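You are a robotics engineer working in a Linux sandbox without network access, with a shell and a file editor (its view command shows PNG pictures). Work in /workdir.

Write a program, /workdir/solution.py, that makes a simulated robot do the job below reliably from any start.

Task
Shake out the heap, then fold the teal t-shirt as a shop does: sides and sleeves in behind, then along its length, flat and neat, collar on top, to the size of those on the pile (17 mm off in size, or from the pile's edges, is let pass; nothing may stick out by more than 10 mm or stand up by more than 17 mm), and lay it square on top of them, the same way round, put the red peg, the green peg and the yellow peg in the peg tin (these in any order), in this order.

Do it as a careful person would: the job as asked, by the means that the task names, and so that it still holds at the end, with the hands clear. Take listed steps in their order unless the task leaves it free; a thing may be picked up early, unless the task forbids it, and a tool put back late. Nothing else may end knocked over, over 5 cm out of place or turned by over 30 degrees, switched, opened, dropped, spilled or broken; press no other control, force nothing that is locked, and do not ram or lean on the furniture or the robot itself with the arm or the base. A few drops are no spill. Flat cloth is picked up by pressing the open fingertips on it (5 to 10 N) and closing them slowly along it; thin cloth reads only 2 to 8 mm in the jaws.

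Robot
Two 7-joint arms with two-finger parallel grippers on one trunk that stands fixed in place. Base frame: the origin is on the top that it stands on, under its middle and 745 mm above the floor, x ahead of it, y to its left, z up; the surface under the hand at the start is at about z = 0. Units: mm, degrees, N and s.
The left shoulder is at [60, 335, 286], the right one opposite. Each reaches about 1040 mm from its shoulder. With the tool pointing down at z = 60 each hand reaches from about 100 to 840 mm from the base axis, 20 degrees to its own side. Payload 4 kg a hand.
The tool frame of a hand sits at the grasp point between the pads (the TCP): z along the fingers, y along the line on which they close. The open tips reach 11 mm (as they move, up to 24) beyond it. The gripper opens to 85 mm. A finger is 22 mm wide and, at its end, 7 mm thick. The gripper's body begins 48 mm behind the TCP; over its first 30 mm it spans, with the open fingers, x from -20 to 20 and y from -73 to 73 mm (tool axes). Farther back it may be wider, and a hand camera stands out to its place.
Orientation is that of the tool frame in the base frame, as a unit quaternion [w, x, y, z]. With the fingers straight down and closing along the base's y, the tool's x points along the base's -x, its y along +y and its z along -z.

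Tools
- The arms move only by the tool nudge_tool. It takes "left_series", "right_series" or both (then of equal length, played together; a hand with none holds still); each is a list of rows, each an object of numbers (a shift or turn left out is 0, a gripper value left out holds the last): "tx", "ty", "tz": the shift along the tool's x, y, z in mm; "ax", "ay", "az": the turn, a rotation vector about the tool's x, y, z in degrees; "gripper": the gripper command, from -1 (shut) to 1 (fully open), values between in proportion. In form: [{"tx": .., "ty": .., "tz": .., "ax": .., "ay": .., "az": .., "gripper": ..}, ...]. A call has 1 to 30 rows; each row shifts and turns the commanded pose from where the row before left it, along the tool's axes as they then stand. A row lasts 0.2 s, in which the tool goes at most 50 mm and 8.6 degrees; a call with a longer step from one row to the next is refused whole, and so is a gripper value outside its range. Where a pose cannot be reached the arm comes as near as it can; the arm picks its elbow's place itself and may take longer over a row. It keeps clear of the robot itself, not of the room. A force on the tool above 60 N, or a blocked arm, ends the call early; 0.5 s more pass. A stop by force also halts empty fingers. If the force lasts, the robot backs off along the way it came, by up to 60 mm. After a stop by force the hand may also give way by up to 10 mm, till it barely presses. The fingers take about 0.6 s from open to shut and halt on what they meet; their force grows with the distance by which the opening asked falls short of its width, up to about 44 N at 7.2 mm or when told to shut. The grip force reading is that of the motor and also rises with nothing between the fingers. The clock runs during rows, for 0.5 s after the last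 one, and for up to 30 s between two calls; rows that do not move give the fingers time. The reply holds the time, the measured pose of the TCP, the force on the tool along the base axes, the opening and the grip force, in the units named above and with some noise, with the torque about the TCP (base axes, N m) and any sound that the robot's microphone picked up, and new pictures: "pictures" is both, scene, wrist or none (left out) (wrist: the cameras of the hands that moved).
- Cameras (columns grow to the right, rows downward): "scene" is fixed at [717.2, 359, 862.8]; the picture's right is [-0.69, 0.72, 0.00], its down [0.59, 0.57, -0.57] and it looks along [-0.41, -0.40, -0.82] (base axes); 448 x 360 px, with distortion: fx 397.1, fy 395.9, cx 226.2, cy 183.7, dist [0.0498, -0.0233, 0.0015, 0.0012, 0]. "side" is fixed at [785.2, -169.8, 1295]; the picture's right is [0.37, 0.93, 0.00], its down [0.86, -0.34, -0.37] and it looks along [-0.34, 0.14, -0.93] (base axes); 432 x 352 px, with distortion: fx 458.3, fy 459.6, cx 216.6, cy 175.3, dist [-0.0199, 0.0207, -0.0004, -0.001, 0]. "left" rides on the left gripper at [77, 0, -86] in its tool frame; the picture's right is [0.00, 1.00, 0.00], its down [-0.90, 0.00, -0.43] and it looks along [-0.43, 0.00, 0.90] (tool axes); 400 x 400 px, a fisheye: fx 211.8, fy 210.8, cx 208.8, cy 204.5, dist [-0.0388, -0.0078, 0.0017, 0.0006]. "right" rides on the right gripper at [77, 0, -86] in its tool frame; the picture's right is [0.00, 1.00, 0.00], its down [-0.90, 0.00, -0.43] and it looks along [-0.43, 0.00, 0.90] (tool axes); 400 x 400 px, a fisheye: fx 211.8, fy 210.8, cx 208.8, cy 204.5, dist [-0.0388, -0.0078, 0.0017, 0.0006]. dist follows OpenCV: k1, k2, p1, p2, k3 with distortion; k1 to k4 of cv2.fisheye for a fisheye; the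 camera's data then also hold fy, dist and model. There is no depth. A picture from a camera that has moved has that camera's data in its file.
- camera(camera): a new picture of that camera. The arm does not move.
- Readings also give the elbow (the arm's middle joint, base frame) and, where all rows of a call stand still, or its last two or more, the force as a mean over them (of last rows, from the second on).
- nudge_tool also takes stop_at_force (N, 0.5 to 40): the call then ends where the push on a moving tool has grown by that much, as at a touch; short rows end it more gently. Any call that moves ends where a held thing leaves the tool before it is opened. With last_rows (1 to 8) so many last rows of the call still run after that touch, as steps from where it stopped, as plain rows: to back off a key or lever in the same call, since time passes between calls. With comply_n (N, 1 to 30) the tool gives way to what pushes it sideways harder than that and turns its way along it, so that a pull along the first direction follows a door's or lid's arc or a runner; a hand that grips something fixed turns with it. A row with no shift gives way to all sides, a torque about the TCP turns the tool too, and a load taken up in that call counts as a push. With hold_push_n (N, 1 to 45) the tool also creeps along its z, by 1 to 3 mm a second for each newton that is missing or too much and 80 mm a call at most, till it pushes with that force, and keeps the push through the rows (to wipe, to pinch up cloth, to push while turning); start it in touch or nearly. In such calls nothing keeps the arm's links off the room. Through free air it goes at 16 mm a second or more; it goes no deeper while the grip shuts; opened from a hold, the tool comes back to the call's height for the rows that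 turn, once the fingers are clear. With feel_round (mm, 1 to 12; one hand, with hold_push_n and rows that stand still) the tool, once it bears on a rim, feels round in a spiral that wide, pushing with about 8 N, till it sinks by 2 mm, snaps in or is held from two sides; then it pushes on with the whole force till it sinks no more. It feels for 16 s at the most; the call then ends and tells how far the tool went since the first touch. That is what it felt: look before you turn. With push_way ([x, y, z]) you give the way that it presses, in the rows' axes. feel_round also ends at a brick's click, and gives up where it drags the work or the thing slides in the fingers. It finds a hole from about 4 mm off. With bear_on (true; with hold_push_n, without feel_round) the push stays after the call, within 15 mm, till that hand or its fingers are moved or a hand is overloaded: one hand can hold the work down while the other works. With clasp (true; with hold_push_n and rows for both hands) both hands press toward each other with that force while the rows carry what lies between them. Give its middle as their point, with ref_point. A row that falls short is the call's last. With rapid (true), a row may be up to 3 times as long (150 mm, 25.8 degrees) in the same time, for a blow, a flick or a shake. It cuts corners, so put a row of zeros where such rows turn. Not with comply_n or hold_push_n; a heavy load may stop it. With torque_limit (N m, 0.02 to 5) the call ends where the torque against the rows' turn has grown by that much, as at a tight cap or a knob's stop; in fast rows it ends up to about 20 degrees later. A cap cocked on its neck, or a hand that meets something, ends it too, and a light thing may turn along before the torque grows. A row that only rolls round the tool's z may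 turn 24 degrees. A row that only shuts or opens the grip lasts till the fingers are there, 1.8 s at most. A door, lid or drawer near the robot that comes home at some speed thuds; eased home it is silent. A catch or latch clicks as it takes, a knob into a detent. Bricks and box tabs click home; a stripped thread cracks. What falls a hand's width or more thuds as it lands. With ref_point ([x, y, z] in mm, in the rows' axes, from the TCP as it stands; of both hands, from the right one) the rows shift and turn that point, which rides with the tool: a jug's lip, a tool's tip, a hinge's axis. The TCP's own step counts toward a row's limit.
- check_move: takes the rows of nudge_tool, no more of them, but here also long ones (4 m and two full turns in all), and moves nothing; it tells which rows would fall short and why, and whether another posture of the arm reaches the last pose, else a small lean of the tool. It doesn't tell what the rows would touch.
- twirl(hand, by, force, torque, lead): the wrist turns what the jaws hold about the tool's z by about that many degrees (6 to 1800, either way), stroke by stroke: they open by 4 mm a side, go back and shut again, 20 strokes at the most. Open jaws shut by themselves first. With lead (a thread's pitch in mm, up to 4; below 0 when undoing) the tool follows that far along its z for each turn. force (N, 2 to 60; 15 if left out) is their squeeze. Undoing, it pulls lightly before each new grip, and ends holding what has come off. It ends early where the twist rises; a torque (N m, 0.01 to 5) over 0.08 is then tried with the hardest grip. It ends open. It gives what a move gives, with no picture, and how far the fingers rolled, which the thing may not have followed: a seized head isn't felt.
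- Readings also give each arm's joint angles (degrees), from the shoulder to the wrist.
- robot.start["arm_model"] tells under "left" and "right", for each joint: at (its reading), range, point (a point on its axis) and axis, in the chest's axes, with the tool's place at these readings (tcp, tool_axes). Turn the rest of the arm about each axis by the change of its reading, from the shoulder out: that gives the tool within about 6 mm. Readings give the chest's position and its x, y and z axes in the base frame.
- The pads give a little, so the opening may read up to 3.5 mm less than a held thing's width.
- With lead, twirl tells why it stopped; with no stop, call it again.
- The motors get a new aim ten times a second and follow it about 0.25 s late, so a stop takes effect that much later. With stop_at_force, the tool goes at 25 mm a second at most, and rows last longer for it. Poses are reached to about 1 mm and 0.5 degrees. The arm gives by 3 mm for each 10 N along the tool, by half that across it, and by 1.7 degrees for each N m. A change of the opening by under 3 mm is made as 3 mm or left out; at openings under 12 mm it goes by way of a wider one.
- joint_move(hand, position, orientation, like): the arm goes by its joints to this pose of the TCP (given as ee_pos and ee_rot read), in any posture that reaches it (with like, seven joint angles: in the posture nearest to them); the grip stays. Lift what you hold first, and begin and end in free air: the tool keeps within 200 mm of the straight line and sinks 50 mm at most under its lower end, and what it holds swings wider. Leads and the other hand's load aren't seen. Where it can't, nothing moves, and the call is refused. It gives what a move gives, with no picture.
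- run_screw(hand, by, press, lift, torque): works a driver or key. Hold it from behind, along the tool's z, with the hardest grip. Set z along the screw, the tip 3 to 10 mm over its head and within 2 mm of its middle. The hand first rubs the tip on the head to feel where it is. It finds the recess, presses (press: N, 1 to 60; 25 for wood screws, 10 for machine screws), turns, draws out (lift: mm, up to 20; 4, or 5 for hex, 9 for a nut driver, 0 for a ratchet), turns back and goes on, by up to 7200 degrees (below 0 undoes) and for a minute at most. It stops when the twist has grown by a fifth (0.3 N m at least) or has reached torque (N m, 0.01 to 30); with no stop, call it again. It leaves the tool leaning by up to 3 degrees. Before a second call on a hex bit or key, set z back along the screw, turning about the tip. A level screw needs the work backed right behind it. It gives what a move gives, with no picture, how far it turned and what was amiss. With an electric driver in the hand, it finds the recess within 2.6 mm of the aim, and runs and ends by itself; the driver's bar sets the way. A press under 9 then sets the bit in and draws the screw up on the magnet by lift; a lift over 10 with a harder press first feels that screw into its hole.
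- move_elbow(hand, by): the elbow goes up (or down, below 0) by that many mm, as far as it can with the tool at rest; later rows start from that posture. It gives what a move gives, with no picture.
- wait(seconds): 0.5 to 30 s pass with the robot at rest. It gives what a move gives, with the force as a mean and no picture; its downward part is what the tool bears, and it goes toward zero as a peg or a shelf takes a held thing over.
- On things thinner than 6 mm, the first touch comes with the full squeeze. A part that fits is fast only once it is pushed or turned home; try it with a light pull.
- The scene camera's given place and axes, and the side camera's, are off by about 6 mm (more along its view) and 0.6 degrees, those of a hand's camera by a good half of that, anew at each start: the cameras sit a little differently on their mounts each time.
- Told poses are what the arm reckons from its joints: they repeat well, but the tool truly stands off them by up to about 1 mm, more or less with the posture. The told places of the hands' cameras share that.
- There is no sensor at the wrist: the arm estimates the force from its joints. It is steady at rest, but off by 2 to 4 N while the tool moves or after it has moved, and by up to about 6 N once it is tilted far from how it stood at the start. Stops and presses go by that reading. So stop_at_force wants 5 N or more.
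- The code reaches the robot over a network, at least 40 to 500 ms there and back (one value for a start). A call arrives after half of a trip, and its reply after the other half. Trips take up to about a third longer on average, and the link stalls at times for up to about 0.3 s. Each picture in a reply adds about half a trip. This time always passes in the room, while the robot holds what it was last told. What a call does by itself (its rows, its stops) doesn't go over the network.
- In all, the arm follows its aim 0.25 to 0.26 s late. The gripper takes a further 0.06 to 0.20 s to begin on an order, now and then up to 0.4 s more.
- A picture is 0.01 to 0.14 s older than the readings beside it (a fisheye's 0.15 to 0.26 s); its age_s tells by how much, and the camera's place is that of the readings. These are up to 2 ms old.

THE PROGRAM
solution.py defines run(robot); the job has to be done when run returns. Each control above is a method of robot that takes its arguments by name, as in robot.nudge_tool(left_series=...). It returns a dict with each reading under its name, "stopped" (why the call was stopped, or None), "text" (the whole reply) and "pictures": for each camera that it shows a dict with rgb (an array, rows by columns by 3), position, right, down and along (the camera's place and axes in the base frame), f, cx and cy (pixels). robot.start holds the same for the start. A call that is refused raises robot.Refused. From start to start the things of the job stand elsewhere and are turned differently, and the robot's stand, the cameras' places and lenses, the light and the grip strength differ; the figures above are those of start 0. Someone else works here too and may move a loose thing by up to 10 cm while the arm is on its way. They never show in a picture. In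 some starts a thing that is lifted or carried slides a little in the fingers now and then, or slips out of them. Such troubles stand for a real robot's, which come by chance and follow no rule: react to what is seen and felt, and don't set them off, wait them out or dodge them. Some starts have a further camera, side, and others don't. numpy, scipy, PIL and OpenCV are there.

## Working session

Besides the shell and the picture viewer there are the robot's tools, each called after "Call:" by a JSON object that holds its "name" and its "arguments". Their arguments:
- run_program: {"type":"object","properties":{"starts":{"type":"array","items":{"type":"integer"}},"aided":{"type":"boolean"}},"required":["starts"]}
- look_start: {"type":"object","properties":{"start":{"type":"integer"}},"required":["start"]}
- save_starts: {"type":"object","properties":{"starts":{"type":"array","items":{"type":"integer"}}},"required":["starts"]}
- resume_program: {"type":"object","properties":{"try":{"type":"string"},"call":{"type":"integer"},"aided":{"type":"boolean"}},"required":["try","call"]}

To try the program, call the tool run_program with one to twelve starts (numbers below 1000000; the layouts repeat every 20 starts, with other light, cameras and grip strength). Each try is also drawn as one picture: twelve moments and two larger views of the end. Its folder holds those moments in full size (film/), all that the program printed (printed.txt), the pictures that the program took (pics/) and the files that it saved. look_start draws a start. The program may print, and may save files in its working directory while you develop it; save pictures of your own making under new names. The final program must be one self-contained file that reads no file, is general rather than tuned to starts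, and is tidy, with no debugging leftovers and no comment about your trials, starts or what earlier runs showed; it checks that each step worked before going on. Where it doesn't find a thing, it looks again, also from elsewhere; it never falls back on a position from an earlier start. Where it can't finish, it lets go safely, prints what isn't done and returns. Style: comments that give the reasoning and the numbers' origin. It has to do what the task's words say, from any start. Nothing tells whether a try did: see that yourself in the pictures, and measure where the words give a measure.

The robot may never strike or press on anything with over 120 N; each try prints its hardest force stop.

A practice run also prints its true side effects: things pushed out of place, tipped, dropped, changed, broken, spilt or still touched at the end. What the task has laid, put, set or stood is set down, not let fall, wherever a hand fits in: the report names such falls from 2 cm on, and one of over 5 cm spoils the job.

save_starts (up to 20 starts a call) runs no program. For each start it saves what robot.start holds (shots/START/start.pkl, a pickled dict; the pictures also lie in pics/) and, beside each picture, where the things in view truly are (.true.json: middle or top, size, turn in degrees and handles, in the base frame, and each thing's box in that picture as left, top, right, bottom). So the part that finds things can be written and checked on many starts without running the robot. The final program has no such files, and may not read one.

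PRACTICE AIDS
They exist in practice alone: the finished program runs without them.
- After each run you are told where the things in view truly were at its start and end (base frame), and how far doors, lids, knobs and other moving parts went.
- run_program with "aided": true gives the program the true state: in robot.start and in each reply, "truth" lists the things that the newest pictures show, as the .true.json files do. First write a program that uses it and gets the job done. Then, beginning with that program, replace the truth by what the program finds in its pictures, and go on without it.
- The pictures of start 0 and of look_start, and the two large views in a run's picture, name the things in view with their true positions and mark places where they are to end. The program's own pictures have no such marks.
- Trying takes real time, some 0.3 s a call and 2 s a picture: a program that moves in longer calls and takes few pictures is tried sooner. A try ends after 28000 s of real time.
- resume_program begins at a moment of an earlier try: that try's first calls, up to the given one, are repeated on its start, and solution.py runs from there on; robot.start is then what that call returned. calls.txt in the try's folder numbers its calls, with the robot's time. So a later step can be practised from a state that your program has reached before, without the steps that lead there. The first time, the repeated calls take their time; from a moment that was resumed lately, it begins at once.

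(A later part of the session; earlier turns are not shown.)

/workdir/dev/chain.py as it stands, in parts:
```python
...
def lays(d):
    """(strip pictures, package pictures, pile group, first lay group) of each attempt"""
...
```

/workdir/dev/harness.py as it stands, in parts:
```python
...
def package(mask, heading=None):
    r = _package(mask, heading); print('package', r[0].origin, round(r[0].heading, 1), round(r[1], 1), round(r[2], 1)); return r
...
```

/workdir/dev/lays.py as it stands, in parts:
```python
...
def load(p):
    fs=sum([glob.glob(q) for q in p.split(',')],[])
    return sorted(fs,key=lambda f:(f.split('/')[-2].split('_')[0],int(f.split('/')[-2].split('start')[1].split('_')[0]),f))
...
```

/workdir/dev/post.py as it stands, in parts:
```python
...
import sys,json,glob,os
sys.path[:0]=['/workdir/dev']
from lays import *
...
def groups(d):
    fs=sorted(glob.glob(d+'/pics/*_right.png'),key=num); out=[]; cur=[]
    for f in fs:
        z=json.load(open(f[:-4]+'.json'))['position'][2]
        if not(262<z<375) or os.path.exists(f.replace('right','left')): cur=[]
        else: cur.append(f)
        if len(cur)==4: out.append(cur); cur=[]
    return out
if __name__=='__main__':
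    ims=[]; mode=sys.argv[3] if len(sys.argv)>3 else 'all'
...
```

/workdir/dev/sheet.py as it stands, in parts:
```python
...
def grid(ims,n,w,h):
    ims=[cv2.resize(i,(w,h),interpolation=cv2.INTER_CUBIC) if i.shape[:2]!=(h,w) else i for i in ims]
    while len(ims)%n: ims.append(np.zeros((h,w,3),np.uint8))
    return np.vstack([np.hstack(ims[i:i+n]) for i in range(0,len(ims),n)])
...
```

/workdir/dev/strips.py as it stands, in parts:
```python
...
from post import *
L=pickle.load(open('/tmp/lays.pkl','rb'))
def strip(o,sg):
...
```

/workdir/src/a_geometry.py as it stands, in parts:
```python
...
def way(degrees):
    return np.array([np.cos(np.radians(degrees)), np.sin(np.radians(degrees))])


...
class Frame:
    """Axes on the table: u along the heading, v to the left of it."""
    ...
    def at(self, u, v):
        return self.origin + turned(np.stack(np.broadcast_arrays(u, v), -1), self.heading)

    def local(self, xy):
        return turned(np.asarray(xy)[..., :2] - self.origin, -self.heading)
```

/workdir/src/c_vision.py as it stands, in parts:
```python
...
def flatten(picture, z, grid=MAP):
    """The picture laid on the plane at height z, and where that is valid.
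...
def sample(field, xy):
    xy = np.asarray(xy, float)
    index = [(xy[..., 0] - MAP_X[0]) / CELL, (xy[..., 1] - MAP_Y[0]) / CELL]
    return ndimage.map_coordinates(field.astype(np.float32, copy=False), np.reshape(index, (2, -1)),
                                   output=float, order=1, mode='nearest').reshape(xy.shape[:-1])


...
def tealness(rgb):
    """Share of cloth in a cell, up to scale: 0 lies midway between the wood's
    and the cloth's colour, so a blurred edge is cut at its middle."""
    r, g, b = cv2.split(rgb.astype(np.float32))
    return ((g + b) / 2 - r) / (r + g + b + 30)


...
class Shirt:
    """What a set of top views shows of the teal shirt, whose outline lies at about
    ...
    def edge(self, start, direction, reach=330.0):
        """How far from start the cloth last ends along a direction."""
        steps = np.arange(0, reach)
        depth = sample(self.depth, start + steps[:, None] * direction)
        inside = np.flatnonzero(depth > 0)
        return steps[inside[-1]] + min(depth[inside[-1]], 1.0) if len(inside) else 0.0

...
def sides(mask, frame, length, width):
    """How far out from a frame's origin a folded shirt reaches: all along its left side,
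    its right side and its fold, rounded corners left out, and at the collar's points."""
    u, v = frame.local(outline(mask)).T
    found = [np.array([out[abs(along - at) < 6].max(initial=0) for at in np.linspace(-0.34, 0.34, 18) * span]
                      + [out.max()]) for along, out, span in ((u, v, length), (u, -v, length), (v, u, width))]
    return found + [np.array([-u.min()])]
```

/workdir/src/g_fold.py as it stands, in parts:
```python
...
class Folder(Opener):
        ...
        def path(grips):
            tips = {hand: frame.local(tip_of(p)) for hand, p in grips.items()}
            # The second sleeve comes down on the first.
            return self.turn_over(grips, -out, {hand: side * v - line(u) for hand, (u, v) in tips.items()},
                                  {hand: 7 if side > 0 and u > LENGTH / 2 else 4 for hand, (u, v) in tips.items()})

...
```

View /workdir/view/a.png

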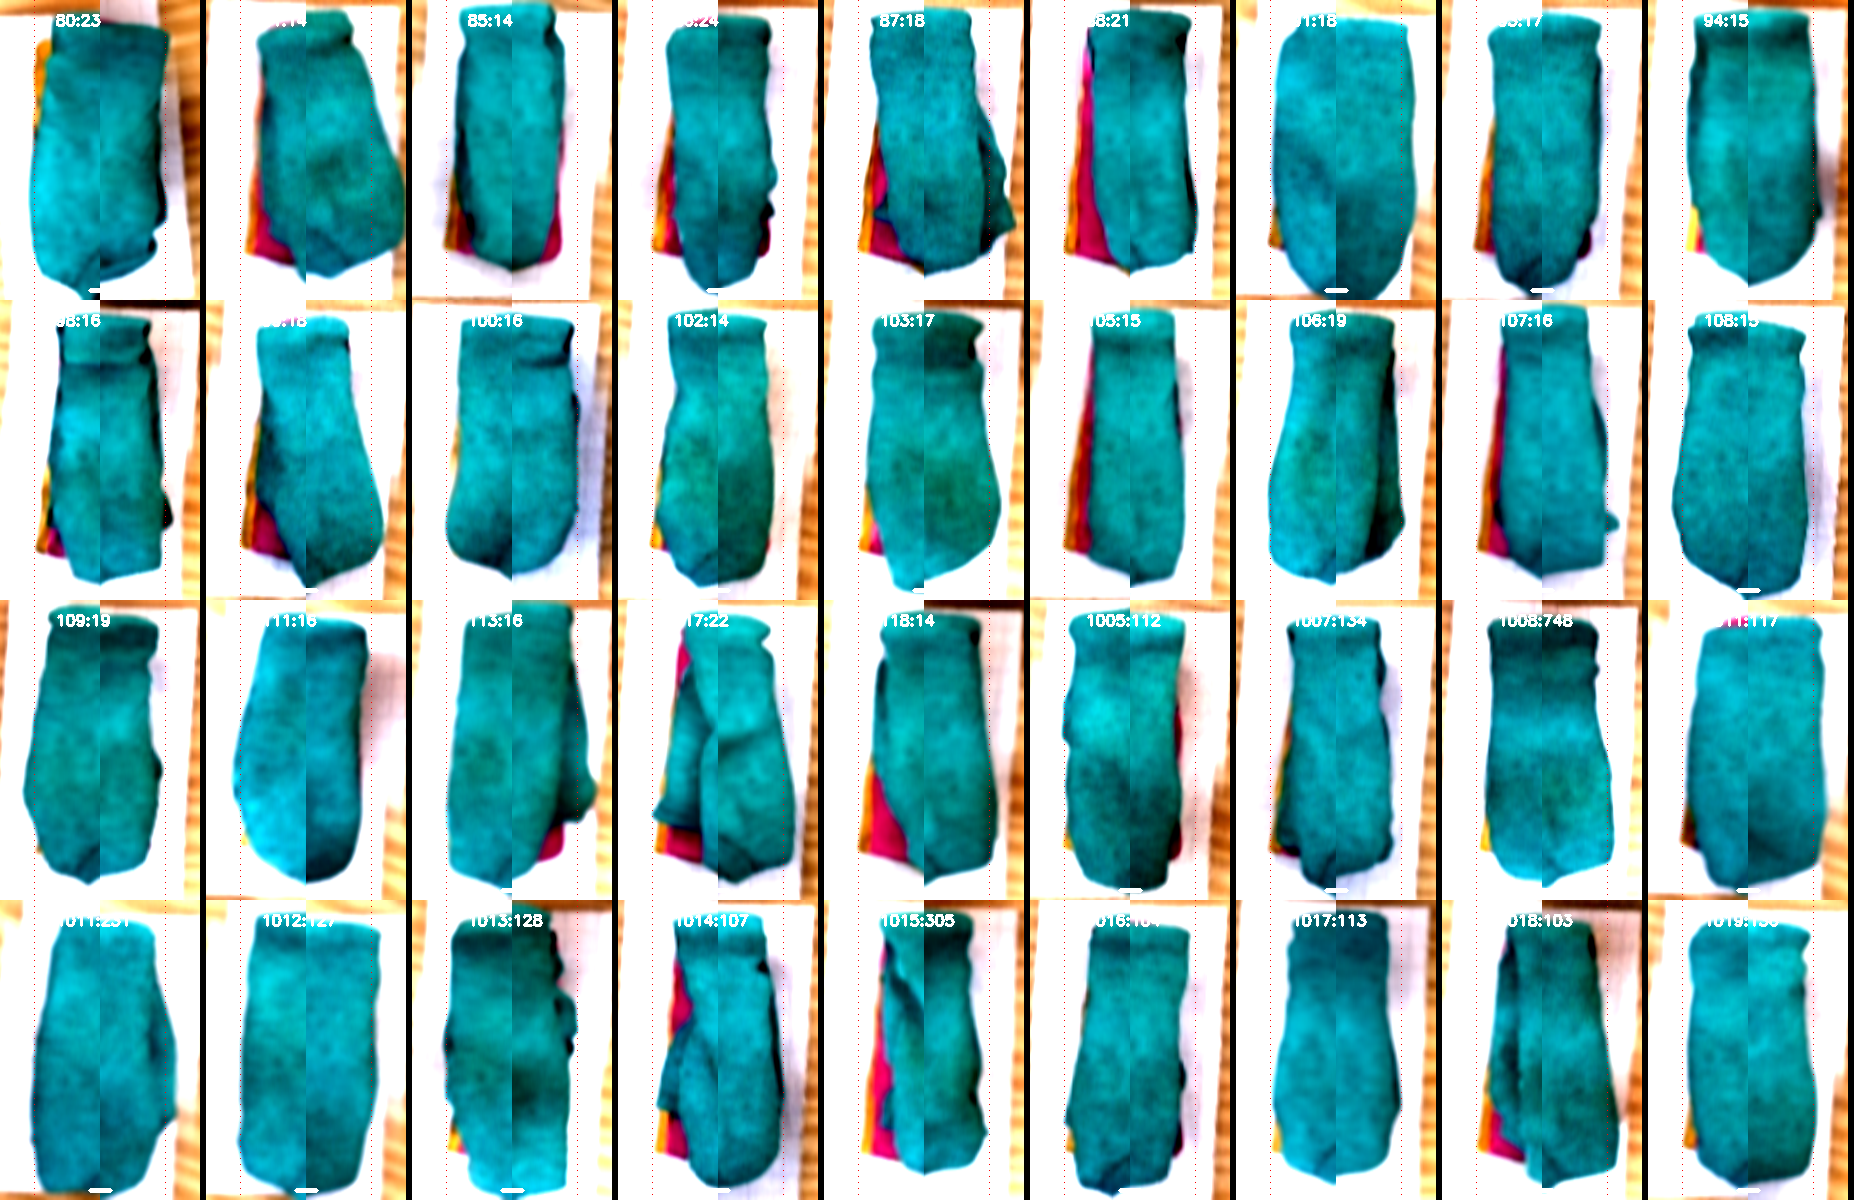

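```bash
cd /workdir; cat > dev/xsec.py <<'E'
import sys
sys.path[:0]=['/workdir/dev']
from post import *
L=pickle.load(open('/tmp/lays.pkl','rb'))
def volume(o,sg,sa=11,sc=1.0):
    P=o['P']; top=o['size'][2]; pile=Frame(*o['F']); sh=o.setdefault('sh',None) or Shirt(P,top+12,0.07); o['sh']=sh
    fr,l,w=package(sh.mask,pile.heading)
    us=np.arange(-100,100.); e=np.array([sh.edge(fr.at(u,0),sg*way(fr.heading+90),150) for u in us]); e=ndimage.gaussian_filter1d(np.maximum(e,70),5)
    ds=np.arange(-4,40.)
    g=fr.at(us[:,None],sg*(e[:,None]-ds))
    Q=sorted(P,key=lambda p:-sg*fr.local(p['position'])[1])
    lv=np.arange(top-6,top+48); S=[]
    for z in lv:
        G=[]
        for p in Q:
            rgb,valid=flatten(p,z,g); light=np.log(rgb.astype(np.float32).sum(-1)+20)
            gr=ndimage.gaussian_filter1d(light,0.9,axis=0)-ndimage.gaussian_filter1d(light,4,axis=0)
            G.append(valid*(tealness(rgb)>0.15)*gr/np.sqrt(ndimage.gaussian_filter(gr**2,(6,1))+1e-5))
        S.append(ndimage.gaussian_filter(sum(a*b for a,b in itertools.combinations(G,2))/6,(sa,sc)))
    return np.array(S)
if __name__=='__main__':
    ims=[]
    for n in sys.argv[1].split(','):
        o=[o for o in L if o['name']==n[:-1]][0]; sg=1 if n[-1]=='L' else -1
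        S=volume(o,sg); row=[]
        for u in (-60,-30,0,30):
            a=cv2.applyColorMap(np.clip(S[::-1,u+100]*255/0.7,0,255).astype(np.uint8),cv2.COLORMAP_INFERNO); a=cv2.resize(a,None,fx=3,fy=3,interpolation=cv2.INTER_NEAREST)
            for d in (0,10): a[::5,(d+4)*3]=255
            a[:,-1]=128; row.append(a)
        t=np.hstack(row+[np.full((162,8,3),255,np.uint8)]); cv2.putText(t,n,(45,15),0,0.5,(255,255,255),1); ims.append(t)
    cv2.imwrite('/workdir/view/a.png',grid(ims,3,536,162))
E
python3 dev/xsec.py 87:18R,106:19R,113:16R,117:22L,1014:107L,1018:103L,1011:231R,1018:169L,1011:297R,81:14R,103:17R,111:16L,91:18L,100:16L,1012:127R,1019:136L,1017:113R,1007:134L
```

```text
(no output)
```

View /workdir/view/a.png

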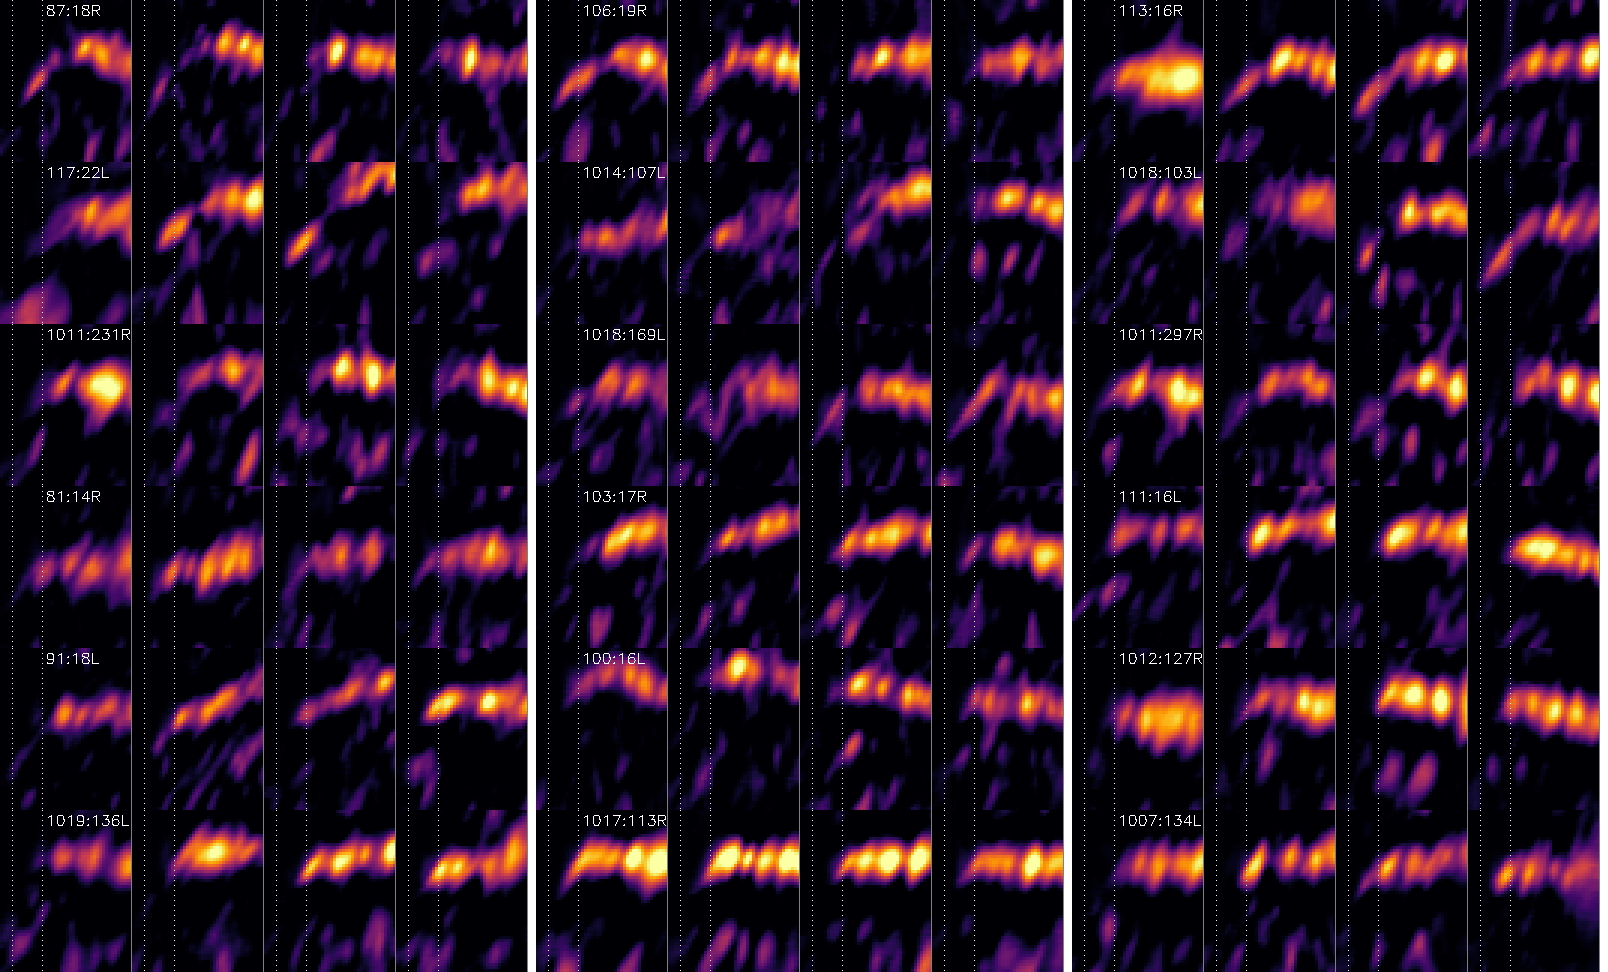

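```bash
cd /workdir; cat > dev/dark.py <<'E'
import sys
sys.path[:0]=['/workdir/dev']
from strips import *
def steps(o,sg):
    P=o['P']; top=o['size'][2]; pile=Frame(*o['F']); sh=o.setdefault('sh',None) or Shirt(P,top+12,0.07); o['sh']=sh
    fr,l,w=package(sh.mask,pile.heading)
    g=fr.at(np.arange(-80,80.)[:,None],sg*np.arange(62,118.))
    depth=sample(sh.depth,g)
    near=sorted(P,key=lambda p:-sg*fr.local(p['position'])[1])[:2]; R=[]
    for p in near:
        light=np.log(flatten(p,top+22,g)[0].astype(np.float32).sum(-1)+20)
        R.append(-ndimage.gaussian_filter(light,(6,1.3),order=(0,1)))
    R=np.min([ndimage.maximum_filter1d(r,3,axis=1) for r in R],0)
    return R,depth
if __name__=='__main__':
    res=[]
    for o in L:
        for sg in (1,-1):
            R,depth=steps(o,sg)
            prof=[100*R[(depth>=d)&(depth<d+2)].max(initial=0) for d in range(6,26,2)]
            res.append((max(prof[2:]),o['name']+'RL'[sg>0],prof))
    for m,n,p in sorted(res,reverse=True)[:60]: print(f'{n:10s}',' '.join(f'{x:4.1f}' for x in p))
    print(np.percentile([r[0] for r in res],[10,25,50,75]))
E
python3 dev/dark.py
```

```text
87:18R      7.0 10.6 10.6  9.8  5.9  3.9  1.7  1.0  1.5  1.5
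106:20R     5.9  7.2  7.3  7.3  5.8  5.3  4.4  2.4  0.8  1.0
1011:297R   4.6  7.1  7.1  7.1  4.0  0.7  0.5  0.4  0.7  0.9
1011:252R   4.4  7.0  7.0  7.0  3.6  0.8  0.8  0.7  0.7  0.9
1018:103L   5.2  5.2  6.9  6.9  6.8  3.8  0.5  0.0  0.0  0.2
117:22L     6.4  6.3  6.3  6.3  6.0  6.0  6.1  6.1  3.4  1.0
1014:120L   2.7  3.3  5.8  6.0  6.0  5.1  3.8  2.3  0.7  1.4
1015:305L   4.7  3.4  5.6  5.7  6.0  6.0  5.7  4.8  2.8  0.0
1014:142L   4.4  4.0  5.7  5.9  5.9  4.1  1.0  0.5  0.3  1.0
117:24L     5.7  5.9  5.9  5.0  4.5  4.1  3.8  3.3  1.4  0.8
1018:169L   4.8  4.8  5.9  5.9  5.7  3.9  0.5  0.0  0.0  0.0
1018:125L   4.1  4.1  5.8  5.8  5.7  4.2  1.5  0.0  0.0  0.1
106:19R     5.5  5.6  5.7  5.7  5.7  5.4  5.1  3.0  1.2  1.2
1014:196L   3.7  2.4  4.9  5.3  4.7  3.0  1.4  1.0  0.9  0.9
117:23L     6.8  6.8  4.7  4.9  4.9  4.4  2.8  2.2  0.9  0.6
113:16R     4.7  4.8  4.7  3.8  4.2  4.2  4.2  2.3  1.6  0.7
1013:255R   4.7  4.7  4.6  2.0  1.3  1.2  0.7  0.5  0.7  0.7
1013:194R   3.8  4.6  4.6  3.6  1.4  1.4  0.9  0.3  0.5  0.5
1011:231R   4.9  4.9  4.3  1.8  0.5  0.4  0.4  0.5  0.5  0.5
1015:157R   6.6  6.6  4.3  3.6  3.6  3.6  3.0  1.9  1.6  1.2
118:15L     4.6  4.6  4.2  4.0  3.2  2.0  1.4  0.6  0.6  0.2
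1013:172R   6.2  4.3  3.7  2.2  1.2  1.0  1.0  0.6  0.7  0.7
118:17L     3.1  3.6  3.6  2.7  1.2  0.4  0.0  0.1  0.2  0.3
1007:203L   4.5  3.6  3.5  1.9  1.1  1.3  1.3  0.9  0.7  0.9
118:16L     3.8  3.8  3.4  2.7  1.8  0.5  0.6  0.8  0.9  0.8
1013:151R   6.8  4.5  3.3  2.6  1.2  1.1  1.0  0.4  0.6  0.6
1015:170R   5.2  4.6  3.3  2.4  2.2  1.7  1.2  1.2  1.2  1.1
1014:120R  11.0  8.8  3.1  2.0  1.7  1.2  1.3  1.0  0.6  0.6
1007:156L   3.7  3.5  3.1  1.5  1.0  1.1  1.1  0.7  0.6  0.9
94:15L      5.2  4.6  3.1  1.3  0.3  0.4  0.4  0.3  0.3  0.7
109:20R     3.8  3.8  3.1  2.1  1.4  1.2  1.1  0.5  0.9  1.1
107:17R     5.7  4.8  3.0  1.1  1.0  0.9  0.7  1.0  1.0  0.8
1015:317R   4.3  4.1  2.8  2.2  1.9  1.6  1.3  1.1  1.0  0.6
1014:107L   3.7  3.3  2.7  1.7  1.9  2.0  2.0  2.0  2.0  1.8
1007:203R   6.9  6.0  2.7  1.1  1.0  0.9  0.7  1.0  1.0  0.9
1007:134L   3.3  3.1  2.7  1.6  1.7  1.7  1.3  1.0  0.9  1.1
113:17R     4.9  3.8  2.6  2.1  1.3  1.1  1.1  0.9  0.9  0.6
1013:128R   4.6  2.6  2.5  2.0  1.4  1.2  0.7  0.6  0.8  0.8
1014:142R  10.7  5.9  2.5  1.7  1.7  1.2  0.7  0.4  0.4  0.5
1013:172L   4.4  4.4  2.4  0.2  0.2  0.8  0.8  1.1  1.1  1.2
100:17R     3.9  3.7  2.4  1.7  1.4  1.4  1.4  0.9  0.5  0.9
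99:18L      3.3  3.0  2.4  2.3  1.3  0.9  0.9  0.8  1.2  1.3
1015:157L   3.6  3.6  2.4  0.4  0.7  0.7  0.7  0.5  0.4  0.8
85:14L      6.7  4.2  2.3  1.5  1.3  0.5  0.4  0.6  0.6  0.6
1008:118R   2.2  1.5  0.6  0.7  0.6  0.4  0.7  1.7  2.2  2.3
98:16R      5.3  3.1  2.2  1.7  1.3  0.9  0.5  0.4  0.7  0.7
88:21R      6.3  3.6  2.1  1.8  1.8  1.7  1.0  0.5  0.2  0.0
117:24R     2.0  1.0  1.3  1.4  1.4  1.1  1.8  2.1  2.1  2.1
1015:378R   4.5  3.0  2.1  2.1  1.8  1.3  1.1  1.1  1.0  0.9
1007:156R   7.1  5.6  2.1  1.0  0.9  0.6  0.9  0.9  0.9  0.7
113:18R     4.3  2.9  2.1  1.1  1.2  1.2  1.2  0.7  0.6  0.5
1015:337R   4.3  2.6  2.1  2.1  2.0  1.6  1.1  1.1  1.0  0.9
117:23R     2.2  1.4  1.3  1.3  1.3  0.8  1.8  2.1  2.1  1.6
1014:196R  10.2  5.9  2.1  1.7  1.7  1.3  0.7  0.5  0.5  0.5
1008:505L   3.7  3.2  2.0  0.7  0.6  0.6  0.9  0.9  0.8  0.4
1008:505R   1.7  1.1  0.6  0.6  0.8  0.8  0.5  0.7  1.7  2.0
106:20L     0.6  0.4  0.1  0.0  0.0  0.0  0.5  0.7  1.7  2.0
1014:107R   9.0  4.4  2.0  1.3  0.6  0.6  0.6  0.6  0.7  0.7
93:17L      1.2  1.8  1.9  1.8  1.2  1.2  0.9  1.2  1.2  1.0
1015:305R   3.6  2.3  1.9  1.8  0.9  0.6  0.5  0.5  0.2  0.0
[0.9337675  1.11104658 1.45222205 2.13592017]
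```

```bash
cd /workdir; cat > dev/dark2.py <<'E'
import sys
sys.path[:0]=['/workdir/dev']
from strips import *
def ledge(o,sg,th):
    P=o['P']; top=o['size'][2]; pile=Frame(*o['F']); sh=o.setdefault('sh',None) or Shirt(P,top+12,0.07); o['sh']=sh
    fr,l,w=package(sh.mask,pile.heading)
    g=fr.at(np.arange(-80,80.)[:,None],sg*np.arange(62,118.))
    depth=sample(sh.depth,g)
    near=sorted(P,key=lambda p:-sg*fr.local(p['position'])[1])[:2]; R=[]
    for p in near:
        light=np.log(flatten(p,top+22,g)[0].astype(np.float32).sum(-1)+20)
        R.append(-ndimage.gaussian_filter(light,(6,1.3),order=(0,1)))
    crest=(R[0]+R[1]); crest=crest==ndimage.maximum_filter1d(crest,7,axis=1)
    both=np.min([ndimage.maximum_filter1d(r,3,axis=1) for r in R],0)
    ok=crest&(both>th)
    d=np.where(ok,depth,0).max(1)
    return np.sort(d)[-8], int(np.argmax(ndimage.uniform_filter1d(d,8)))-80
if __name__=='__main__':
    last=None
    for o in L:
        s=o['name'].split(':')[0]
        if s!=last: print(); print(f'{s:5s}',end='')
        last=s
        r=[ledge(o,sg,0.033) for sg in (1,-1)]
        print(' |',o['name'].split(':')[1],' '.join(f'{c}{d:.0f}'+(f'@{u}' if d>7.5 else '') for c,(d,u) in zip('LR',r)),end='')
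E
python3 dev/dark2.py
```

```text
80    | 23 L0 R0
81    | 14 L0 R0
85    | 14 L7 R6
86    | 24 L0 R0 | 25 L0 R6
87    | 18 L4 R14@-64
88    | 21 L3 R6
91    | 18 L0 R0 | 19 L0 R0
93    | 17 L0 R6
94    | 15 L8@35 R0
98    | 16 L6 R5
99    | 18 L0 R0
100   | 16 L0 R5 | 17 L0 R6
102   | 14 L0 R0 | 15 L0 R0
103   | 17 L0 R0 | 18 L0 R0
105   | 15 L0 R0 | 16 L4 R0 | 17 L4 R0
106   | 19 L0 R16@-58 | 20 L0 R16@-54
107   | 16 L3 R6 | 17 L0 R6
108   | 15 L0 R0 | 16 L0 R0
109   | 19 L0 R0 | 20 L0 R7
111   | 16 L0 R0 | 17 L0 R0
113   | 16 L0 R17@-23 | 17 L0 R5 | 18 L0 R5 | 19 L0 R0
117   | 22 L20@16 R0 | 23 L16@-50 R0 | 24 L18@-53 R0
118   | 14 L6 R0 | 15 L13@-31 R0 | 16 L7 R0 | 17 L9@51 R0
1005  | 112 L0 R0 | 135 L0 R0 | 178 L0 R0
1007  | 134 L0 R5 | 156 L7 R7 | 203 L6 R7
1008  | 118 L6 R0 | 131 L0 R0 | 154 L0 R0 | 324 L4 R0 | 335 L0 R0 | 347 L0 R0 | 505 L5 R0 | 516 L0 R0 | 528 L0 R0 | 748 L0 R0 | 768 L0 R0 | 807 L0 R0
1011  | 117 L0 R0 | 131 L0 R0 | 144 L0 R0 | 231 L0 R9@1 | 252 L0 R12@3 | 297 L0 R12@5
1012  | 127 L0 R0 | 150 L0 R0 | 192 L0 R0
1013  | 128 L0 R5 | 151 L7 R7 | 172 L7 R9@23 | 194 L7 R10@31 | 255 L7 R9@31
1014  | 107 L3 R6 | 120 L16@5 R7 | 142 L14@14 R7 | 196 L13@15 R6
1015  | 157 L7 R14@-26 | 170 L0 R7 | 183 L0 R0 | 305 L20@23 R0 | 317 L0 R6 | 337 L0 R6 | 378 L0 R5
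1016  | 104 L0 R0 | 127 L0 R0 | 201 L0 R4
1017  | 113 L0 R5 | 136 L0 R6 | 179 L0 R6
1018  | 103 L14@-22 R0 | 125 L15@-20 R0 | 169 L15@-20 R0
1019  | 136 L0 R0 | 158 L0 R0 | 200 L0 R0
```

```bash
cd /workdir; cat > /tmp/st.py <<'E'
import sys
sys.path[:0]=['/workdir/dev']
from strips import *
first='80:23,81:14,85:14,86:24,87:18,88:21,91:18,93:17,94:15,98:16,99:18,100:16,102:14,103:17,105:15,106:19,107:16,108:15,109:19,111:16,113:16,117:22,118:14,1005:112,1007:134,1008:118,1008:324,1008:505,1008:748,1011:231,1012:127,1013:128,1014:107,1015:157,1015:305,1016:104,1017:113,1018:103,1019:136,1011:117'.split(',')
R=[]
for o in L:
    if o['name'] in first:
        P=o['P']; l0,w0,top=o['size']; pile=Frame(*o['F']); sh=Shirt(P,top+12,0.07); fr,l,w=package(sh.mask,pile.heading)
        e=sides(sh.mask,pile,l0,w0); d=[a-b for a,b in zip(e,o['edges'])]
        r=[d[0][0],d[0][4],d[0][9],d[0][17],d[1][0],d[1][4],d[1][9],d[1][17],d[2][0],d[2][9],d[2][17],d[3][0],l-l0,w-w0,fr.heading-pile.heading,pile.heading]
        R.append(r); print(f"{o['name']:9s}",' '.join(f'{x:4.0f}' for x in r))
R=np.array(R); print('          L:collar..fold      R:collar..fold      fold R,mid,L   neck len  wid  turn head')
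print('median   ',' '.join(f'{x:4.1f}' for x in np.median(R,0))); print('std      ',' '.join(f'{x:4.1f}' for x in R.std(0)))
print(np.corrcoef(R[:,14],R[:,15])[0,1])
E
python3 /tmp/st.py
```

```text
80:23        5    7    6   -0   -3    4    1   10   -9   -5   -1   11    9    9   -3  -21
81:14      -18   -8   -7   -2   11   17   11    2    2   -4   -8    3   -5    6    5   -6
85:14      -10   -3    1   -0  -14   -8   -5   -4    9    5    6  -11   -5   -8   -0   18
86:24      -13   -9   -6    2  -11   -3   -3   -2   -2   -5  -10   -0   -6   -7    1    6
87:18      -18   -8   -6    2    3   12    8   -1    6    3    1   -4    7    6    6    5
88:21      -20  -14  -12   -6    2    6    2    2    2    4    2   -8   -1   -9    3   -1
91:18       -4    2    5    3    4   10    9   12   -2   -3   -1    4    3   10    0   29
93:17       -7   -5   -4    0  -11   -0    0    2    2   -2   -4    1   -0   -4   -0   11
94:15      -10   -0    2    0   -0    6    4    4    2    2   -0    0    3    2    2   -1
98:16      -11   -4   -3   -5   -0    5    2   -3   -2   -3    0   -1   -3    0    1    9
99:18      -19   -7   -4   -1    7    7    1   -2   -1   -8   -7    1   -5   -1    6   20
100:16       2   -1   -3    1   -3    4    4    4    0    1   -0   -5   -3    4   -1  -17
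102:14      -5    0    0   -1   -8   -3   -3   -2   -0    1    2   -2   -2   -4   -1   17
103:17      -9   -3    1   -2    4    9    4   -1    1   -1   -2    0   -2    5    3    6
105:15     -11   -8   -8   -8   -5   -4   -4   -3    4    1    0   -4   -2  -14    0   17
106:19       4    5    2   -2   -1    3   -0    3   -0   -0    2   -5   -3    7   -2    6
107:16     -13   -6   -8   -8    2    2    3   -1    8    3    2   -4    0   -0    1    5
108:15       4    8    8    2   -2   -0   -0    2   -6   -2    2    8    6    7   -2   -0
109:19       0   10   10    2   -6   -2   -2   -0   -0   -0    4   -4   -2    9   -0   -1
111:16      -1    8   10    1   -7   -5   -4    5   -2   -3   -0    0   -5    4   -3   30
113:16       2    4    3   -0  -17    7    8    4    9   -1   -2   -1   11   10   -4   11
117:22     -24    2   -2  -12    8    8    4   -0   -0    0    2   -5   -3    8    2    0
118:14     -22  -10   -1   -5    5    6    2    1   -0    3    1   -3    1   -1    4    9
1005:112    -0    3    6    3  -10   -6   -8   -0   -0    2    3   -1    1   -1   -0   18
1007:134    -1   -3   -5   -3   -2   -2   -2   -3   -2   -3   -3    2   -0   -3   -0    5
1008:118   -20   -8   -6   -4    8   10    6    2    2   -2   -2   -2   -2    1    4    0
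1008:324    -8   -6   -6   -4   14   12    8   -2   -0   -4   -4   -0    0    7    3    0
1008:505   -16   -2   -6   -2    4    6    4    4    2    4    6  -10    1    4    2    0
1008:748    -4   -0    2    0    6    6    4    2   -2   -4   -4   -2   -6    4    2   -0
1011:117    -5    1    3   -1    6    8    7   11   -4  -12  -13   -2   -9    8   -0   30
1011:231     5    6    5    1   -2    8    4    2   -6   -9   -6    9    0   11   -1   30
1012:127     5    4    6    5    0    6    6   11   -4   -3    0   10    7    9   -2   30
1013:128    -5    5    7    6   -2   -1    1   -4    8    2   -2    7   12    7    2   11
1014:107   -16   -2   -4   -6   -0    4    2   -2    2   -0   -2   -1   -2   -0    0   -2
1015:157     2   10    8    2    6   12    2    4   -0   -0    4   -6   -4   20    0   -1
1015:305   -18  -10  -10   -8   -0   -4   -2   -4    2   -0   -0   -6   -4  -10    2   -1
1016:104    -4    2   -4   -4   -8   -6   -6    2   -8   -6   -2   -1   -3   -4   -3    1
1017:113    -4    2   -0   -2   -4    4    2    2    4   -0   -2   -2   -2    4   -0    0
1018:103   -12   -4   -2   -8    7    6    3    0   -7   -5   -2    3    3    1    3    9
1019:136    -6   -0    4    5    2    4    1    3   -6   -6   -5    0   -3    4    2   20
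          L:collar..fold      R:collar..fold      fold R,mid,L   neck len  wid  turn head
median    -6.2 -0.7 -0.6 -1.1 -0.1  4.3  2.0  1.7 -0.0 -1.1 -0.5 -1.1 -1.8  3.9  0.5  5.4
std        8.3  6.0  5.7  4.0  6.8  5.8  4.3  4.0  4.3  3.8  4.0  4.9  4.7  6.7  2.4 12.0
-0.15865088160377866
```

```bash
cd /workdir; cat > /tmp/st2.py <<'E'
import sys
sys.path[:0]=['/workdir/dev']
from strips import *
names='113:16,113:17,117:22,117:23,118:14,118:15,1008:118,1008:131,1008:154,1008:324,1008:335,1008:347,1008:505,1008:516,1008:528,1011:117,1011:131,1011:144,1014:107,1014:120,1015:157,1015:170,1015:183,1015:305,1015:317,105:15,105:16,86:24,86:25,91:18,91:19'.split(',')
for o in L:
    if o['name'] in names:
        P=o['P']; l0,w0,top=o['size']; pile=Frame(*o['F']); sh=Shirt(P,top+12,0.07); fr,l,w=package(sh.mask,pile.heading)
        e=sides(sh.mask,pile,l0,w0); d=[a-b for a,b in zip(e,o['edges'])]
        r=[d[0][0],d[0][4],d[0][9],d[0][17],d[1][0],d[1][4],d[1][9],d[1][17],d[2][0],d[2][9],d[2][17],d[3][0],l-l0,w-w0,fr.heading-pile.heading,pile.heading]
        print(f"{o['name']:9s}",' '.join(f'{x:4.0f}' for x in r))
E
python3 /tmp/st2.py; cat runs/015_start1008/printed.txt runs/015_start1015/printed.txt;  python3 dev/post.py 015 1008 | cut -c1-170
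```

```text
86:24      -13   -9   -6    2  -11   -3   -3   -2   -2   -5  -10   -0   -6   -7    1    6
86:25      -11   -9   -6    2  -11   -7   -2   -2   -2   -6  -10    2   -3   -8    1    6
91:18       -4    2    5    3    4   10    9   12   -2   -3   -1    4    3   10    0   29
91:19       -2    2    5    3    4    9    7   11   -3   -3   -2    3    2    9   -0   29
105:15     -11   -8   -8   -8   -5   -4   -4   -3    4    1    0   -4   -2  -14    0   17
105:16       8    7    9    0   -5   -5   -6   -8   -4  -10   -8   -5  -13    3   -1   17
113:16       2    4    3   -0  -17    7    8    4    9   -1   -2   -1   11   10   -4   11
113:17      11   15   16   14   -8    7    4   -7   12   -3  -14   11   16   21    1   11
117:22     -24    2   -2  -12    8    8    4   -0   -0    0    2   -5   -3    8    2    0
117:23      -2   -0   -4  -10    4    6    8    4    2   -2   -0   -4   -6    5   -2    0
118:14     -22  -10   -1   -5    5    6    2    1   -0    3    1   -3    1   -1    4    9
118:15      -4   10    8   -2    4    5    4    3  -13  -10   -2    6    4   13    1    9
1008:118   -20   -8   -6   -4    8   10    6    2    2   -2   -2   -2   -2    1    4    0
1008:131     2    8    8   -0   -6   -6   -2   -0   -8  -10   -4   10   -0    3   -2    0
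1008:154     4    8   10    2   -4   -6   -2    2  -10  -12   -6   12    1    5   -2    0
1008:324    -8   -6   -6   -4   14   12    8   -2   -0   -4   -4   -0    0    7    3    0
1008:335    12   16   14    4   -0   -0   -4  -10  -12  -16   -6   14    5   14   -0    0
1008:347    12   14   10   -2   14   12    8    0   -6   -8    0    2   -0   26   -0    0
1008:505   -16   -2   -6   -2    4    6    4    4    2    4    6  -10    1    4    2    0
1008:516    -2    6   -0   -2    2    2    4    4   -8   -4    4   12   31   23    8    0
1008:528   -84   16   14  -12  -18   -8   -0   14   -4   -4    4  -10   -3   34    3    0
1011:117    -5    1    3   -1    6    8    7   11   -4  -12  -13   -2   -9    8   -0   30
1011:131     3   10   12    7    2    2    2    2    4  -14  -16    1    0   12    1   30
1011:144    13   18   16    8    2   11    8   -0    4  -10  -13   -3   -1   28   -1   30
1014:107   -16   -2   -4   -6   -0    4    2   -2    2   -0   -2   -1   -2   -0    0   -2
1014:120    -4   -0   -2   -2   -0    2    2   -2   -2   -4   -2    2   -2    1   -0   -2
1015:157     2   10    8    2    6   12    2    4   -0   -0    4   -6   -4   20    0   -1
1015:170    20   16   10   -0    2    4    4    4   -8   -8    2    2   -6   22   -4   -1
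1015:183    20   20   14    4   16   12    6   -0   -4   -6   -2    0   -3   36    0   -1
1015:305   -18  -10  -10   -8   -0   -4   -2   -4    2   -0   -0   -6   -4  -10    2   -1
1015:317     2   -0   -4   -4   -0   -0   -2   -2   -2   -4   -0    2   -1    2   -0   -1
Folding anew: the shirt on the pile is amiss: size 3 mm, edges 14 mm, sticks out 3 mm, stands up 12 mm
Folding anew: the shirt on the pile is amiss: size 30 mm, edges 16 mm, sticks out 8 mm, stands up 19 mm
Trying again: the cloth has slipped from the right hand
Folding anew: the shirt on the pile is amiss: size 32 mm, edges 86 mm, sticks out 15 mm, stands up 23 mm
Trying again: the right hand got too little cloth
The shirt lies on the pile: size 5 mm, edges 6 mm, sticks out 2 mm, stands up 8 mm
The shirt lies on the pile: size 5 mm, edges 6 mm, sticks out 2 mm, stands up 9 mm
Trying again: the cloth has slipped from the left hand
Trying again: a move stopped in row 1 (left hand): the held thing left the tool; the commanded pose is now the measured one
Folding anew: the shirt on the pile is amiss: size 36 mm, edges 22 mm, sticks out 9 mm, stands up 8 mm
Trying again: the cloth has slipped from the right hand
The shirt lies on the pile: size 4 mm, edges 8 mm, sticks out 6 mm, stands up 10 mm
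The shirt lies on the pile: size 3 mm, edges 8 mm, sticks out 6 mm, stands up 10 mm
1008 16 62.6 pile [ 331. -348.] -0.1 227 185 53.0
1008 102 300.5 pile [ 331. -348.] 0.0 227 185 50.0
1008 118 330.5 {'size': 2, 'edges': 20, 'sticks out': 4, 'stands up': 23} 225x186 turn 3.8 u -111..111 v -104..82 max 95
1008 131 364.0 {'size': 3, 'edges': 12, 'sticks out': 2, 'stands up': 18} 227x188 turn -2.3 u -123..107 v -90..98 max 90
1008 154 417.7 {'size': 5, 'edges': 14, 'sticks out': 3, 'stands up': 13} 228x190 turn -2.0 u -125..105 v -90..98 max 85
1008 310 836.4 pile [ 332. -348.] 0.0 225 185 53.0
1008 324 875.5 {'size': 7, 'edges': 14, 'sticks out': 5, 'stands up': 22} 225x192 turn 3.4 u -112..108 v -106..84 max 94
1008 335 903.8 {'size': 14, 'edges': 18, 'sticks out': 7, 'stands up': 18} 230x199 turn -0.4 u -126..104 v -92..106 max 90
1008 347 927.5 {'size': 26, 'edges': 14, 'sticks out': 8, 'stands up': 19} 225x211 turn -0.2 u -114..110 v -106..104 max 91
1008 492 1324.7 pile [ 330. -349.] 0.2 225 183 53.0
1008 505 1355.4 {'size': 4, 'edges': 16, 'sticks out': 9, 'stands up': 17} 226x187 turn 2.3 u -102..118 v -97..89 max 89
1008 516 1379.4 {'size': 31, 'edges': 12, 'sticks out': 14, 'stands up': 11} 256x207 turn 8.4 u -124..116 v -93..97 max 83
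1008 528 1405.9 {'size': 34, 'edges': 84, 'sticks out': 16, 'stands up': 24} 223x218 turn 3.0 u -102..116 v -102..109 max 96
1008 735 1935.3 pile [ 330. -348.] -0.1 225 185 54.0
1008 748 1969.6 {'size': 6, 'edges': 8, 'sticks out': 3, 'stands up': 13} 219x189 turn 2.1 u -110..108 v -98..90 max 85
1008 768 None {'size': 5, 'edges': 6, 'sticks out': 3, 'stands up': 7} 220x188 turn 1.9 u -112..108 v -98..90 max 79
1008 807 None {'size': 5, 'edges': 6, 'sticks out': 3, 'stands up': 7} 220x188 turn 2.0 u -112..108 v -98..90 max 79
```

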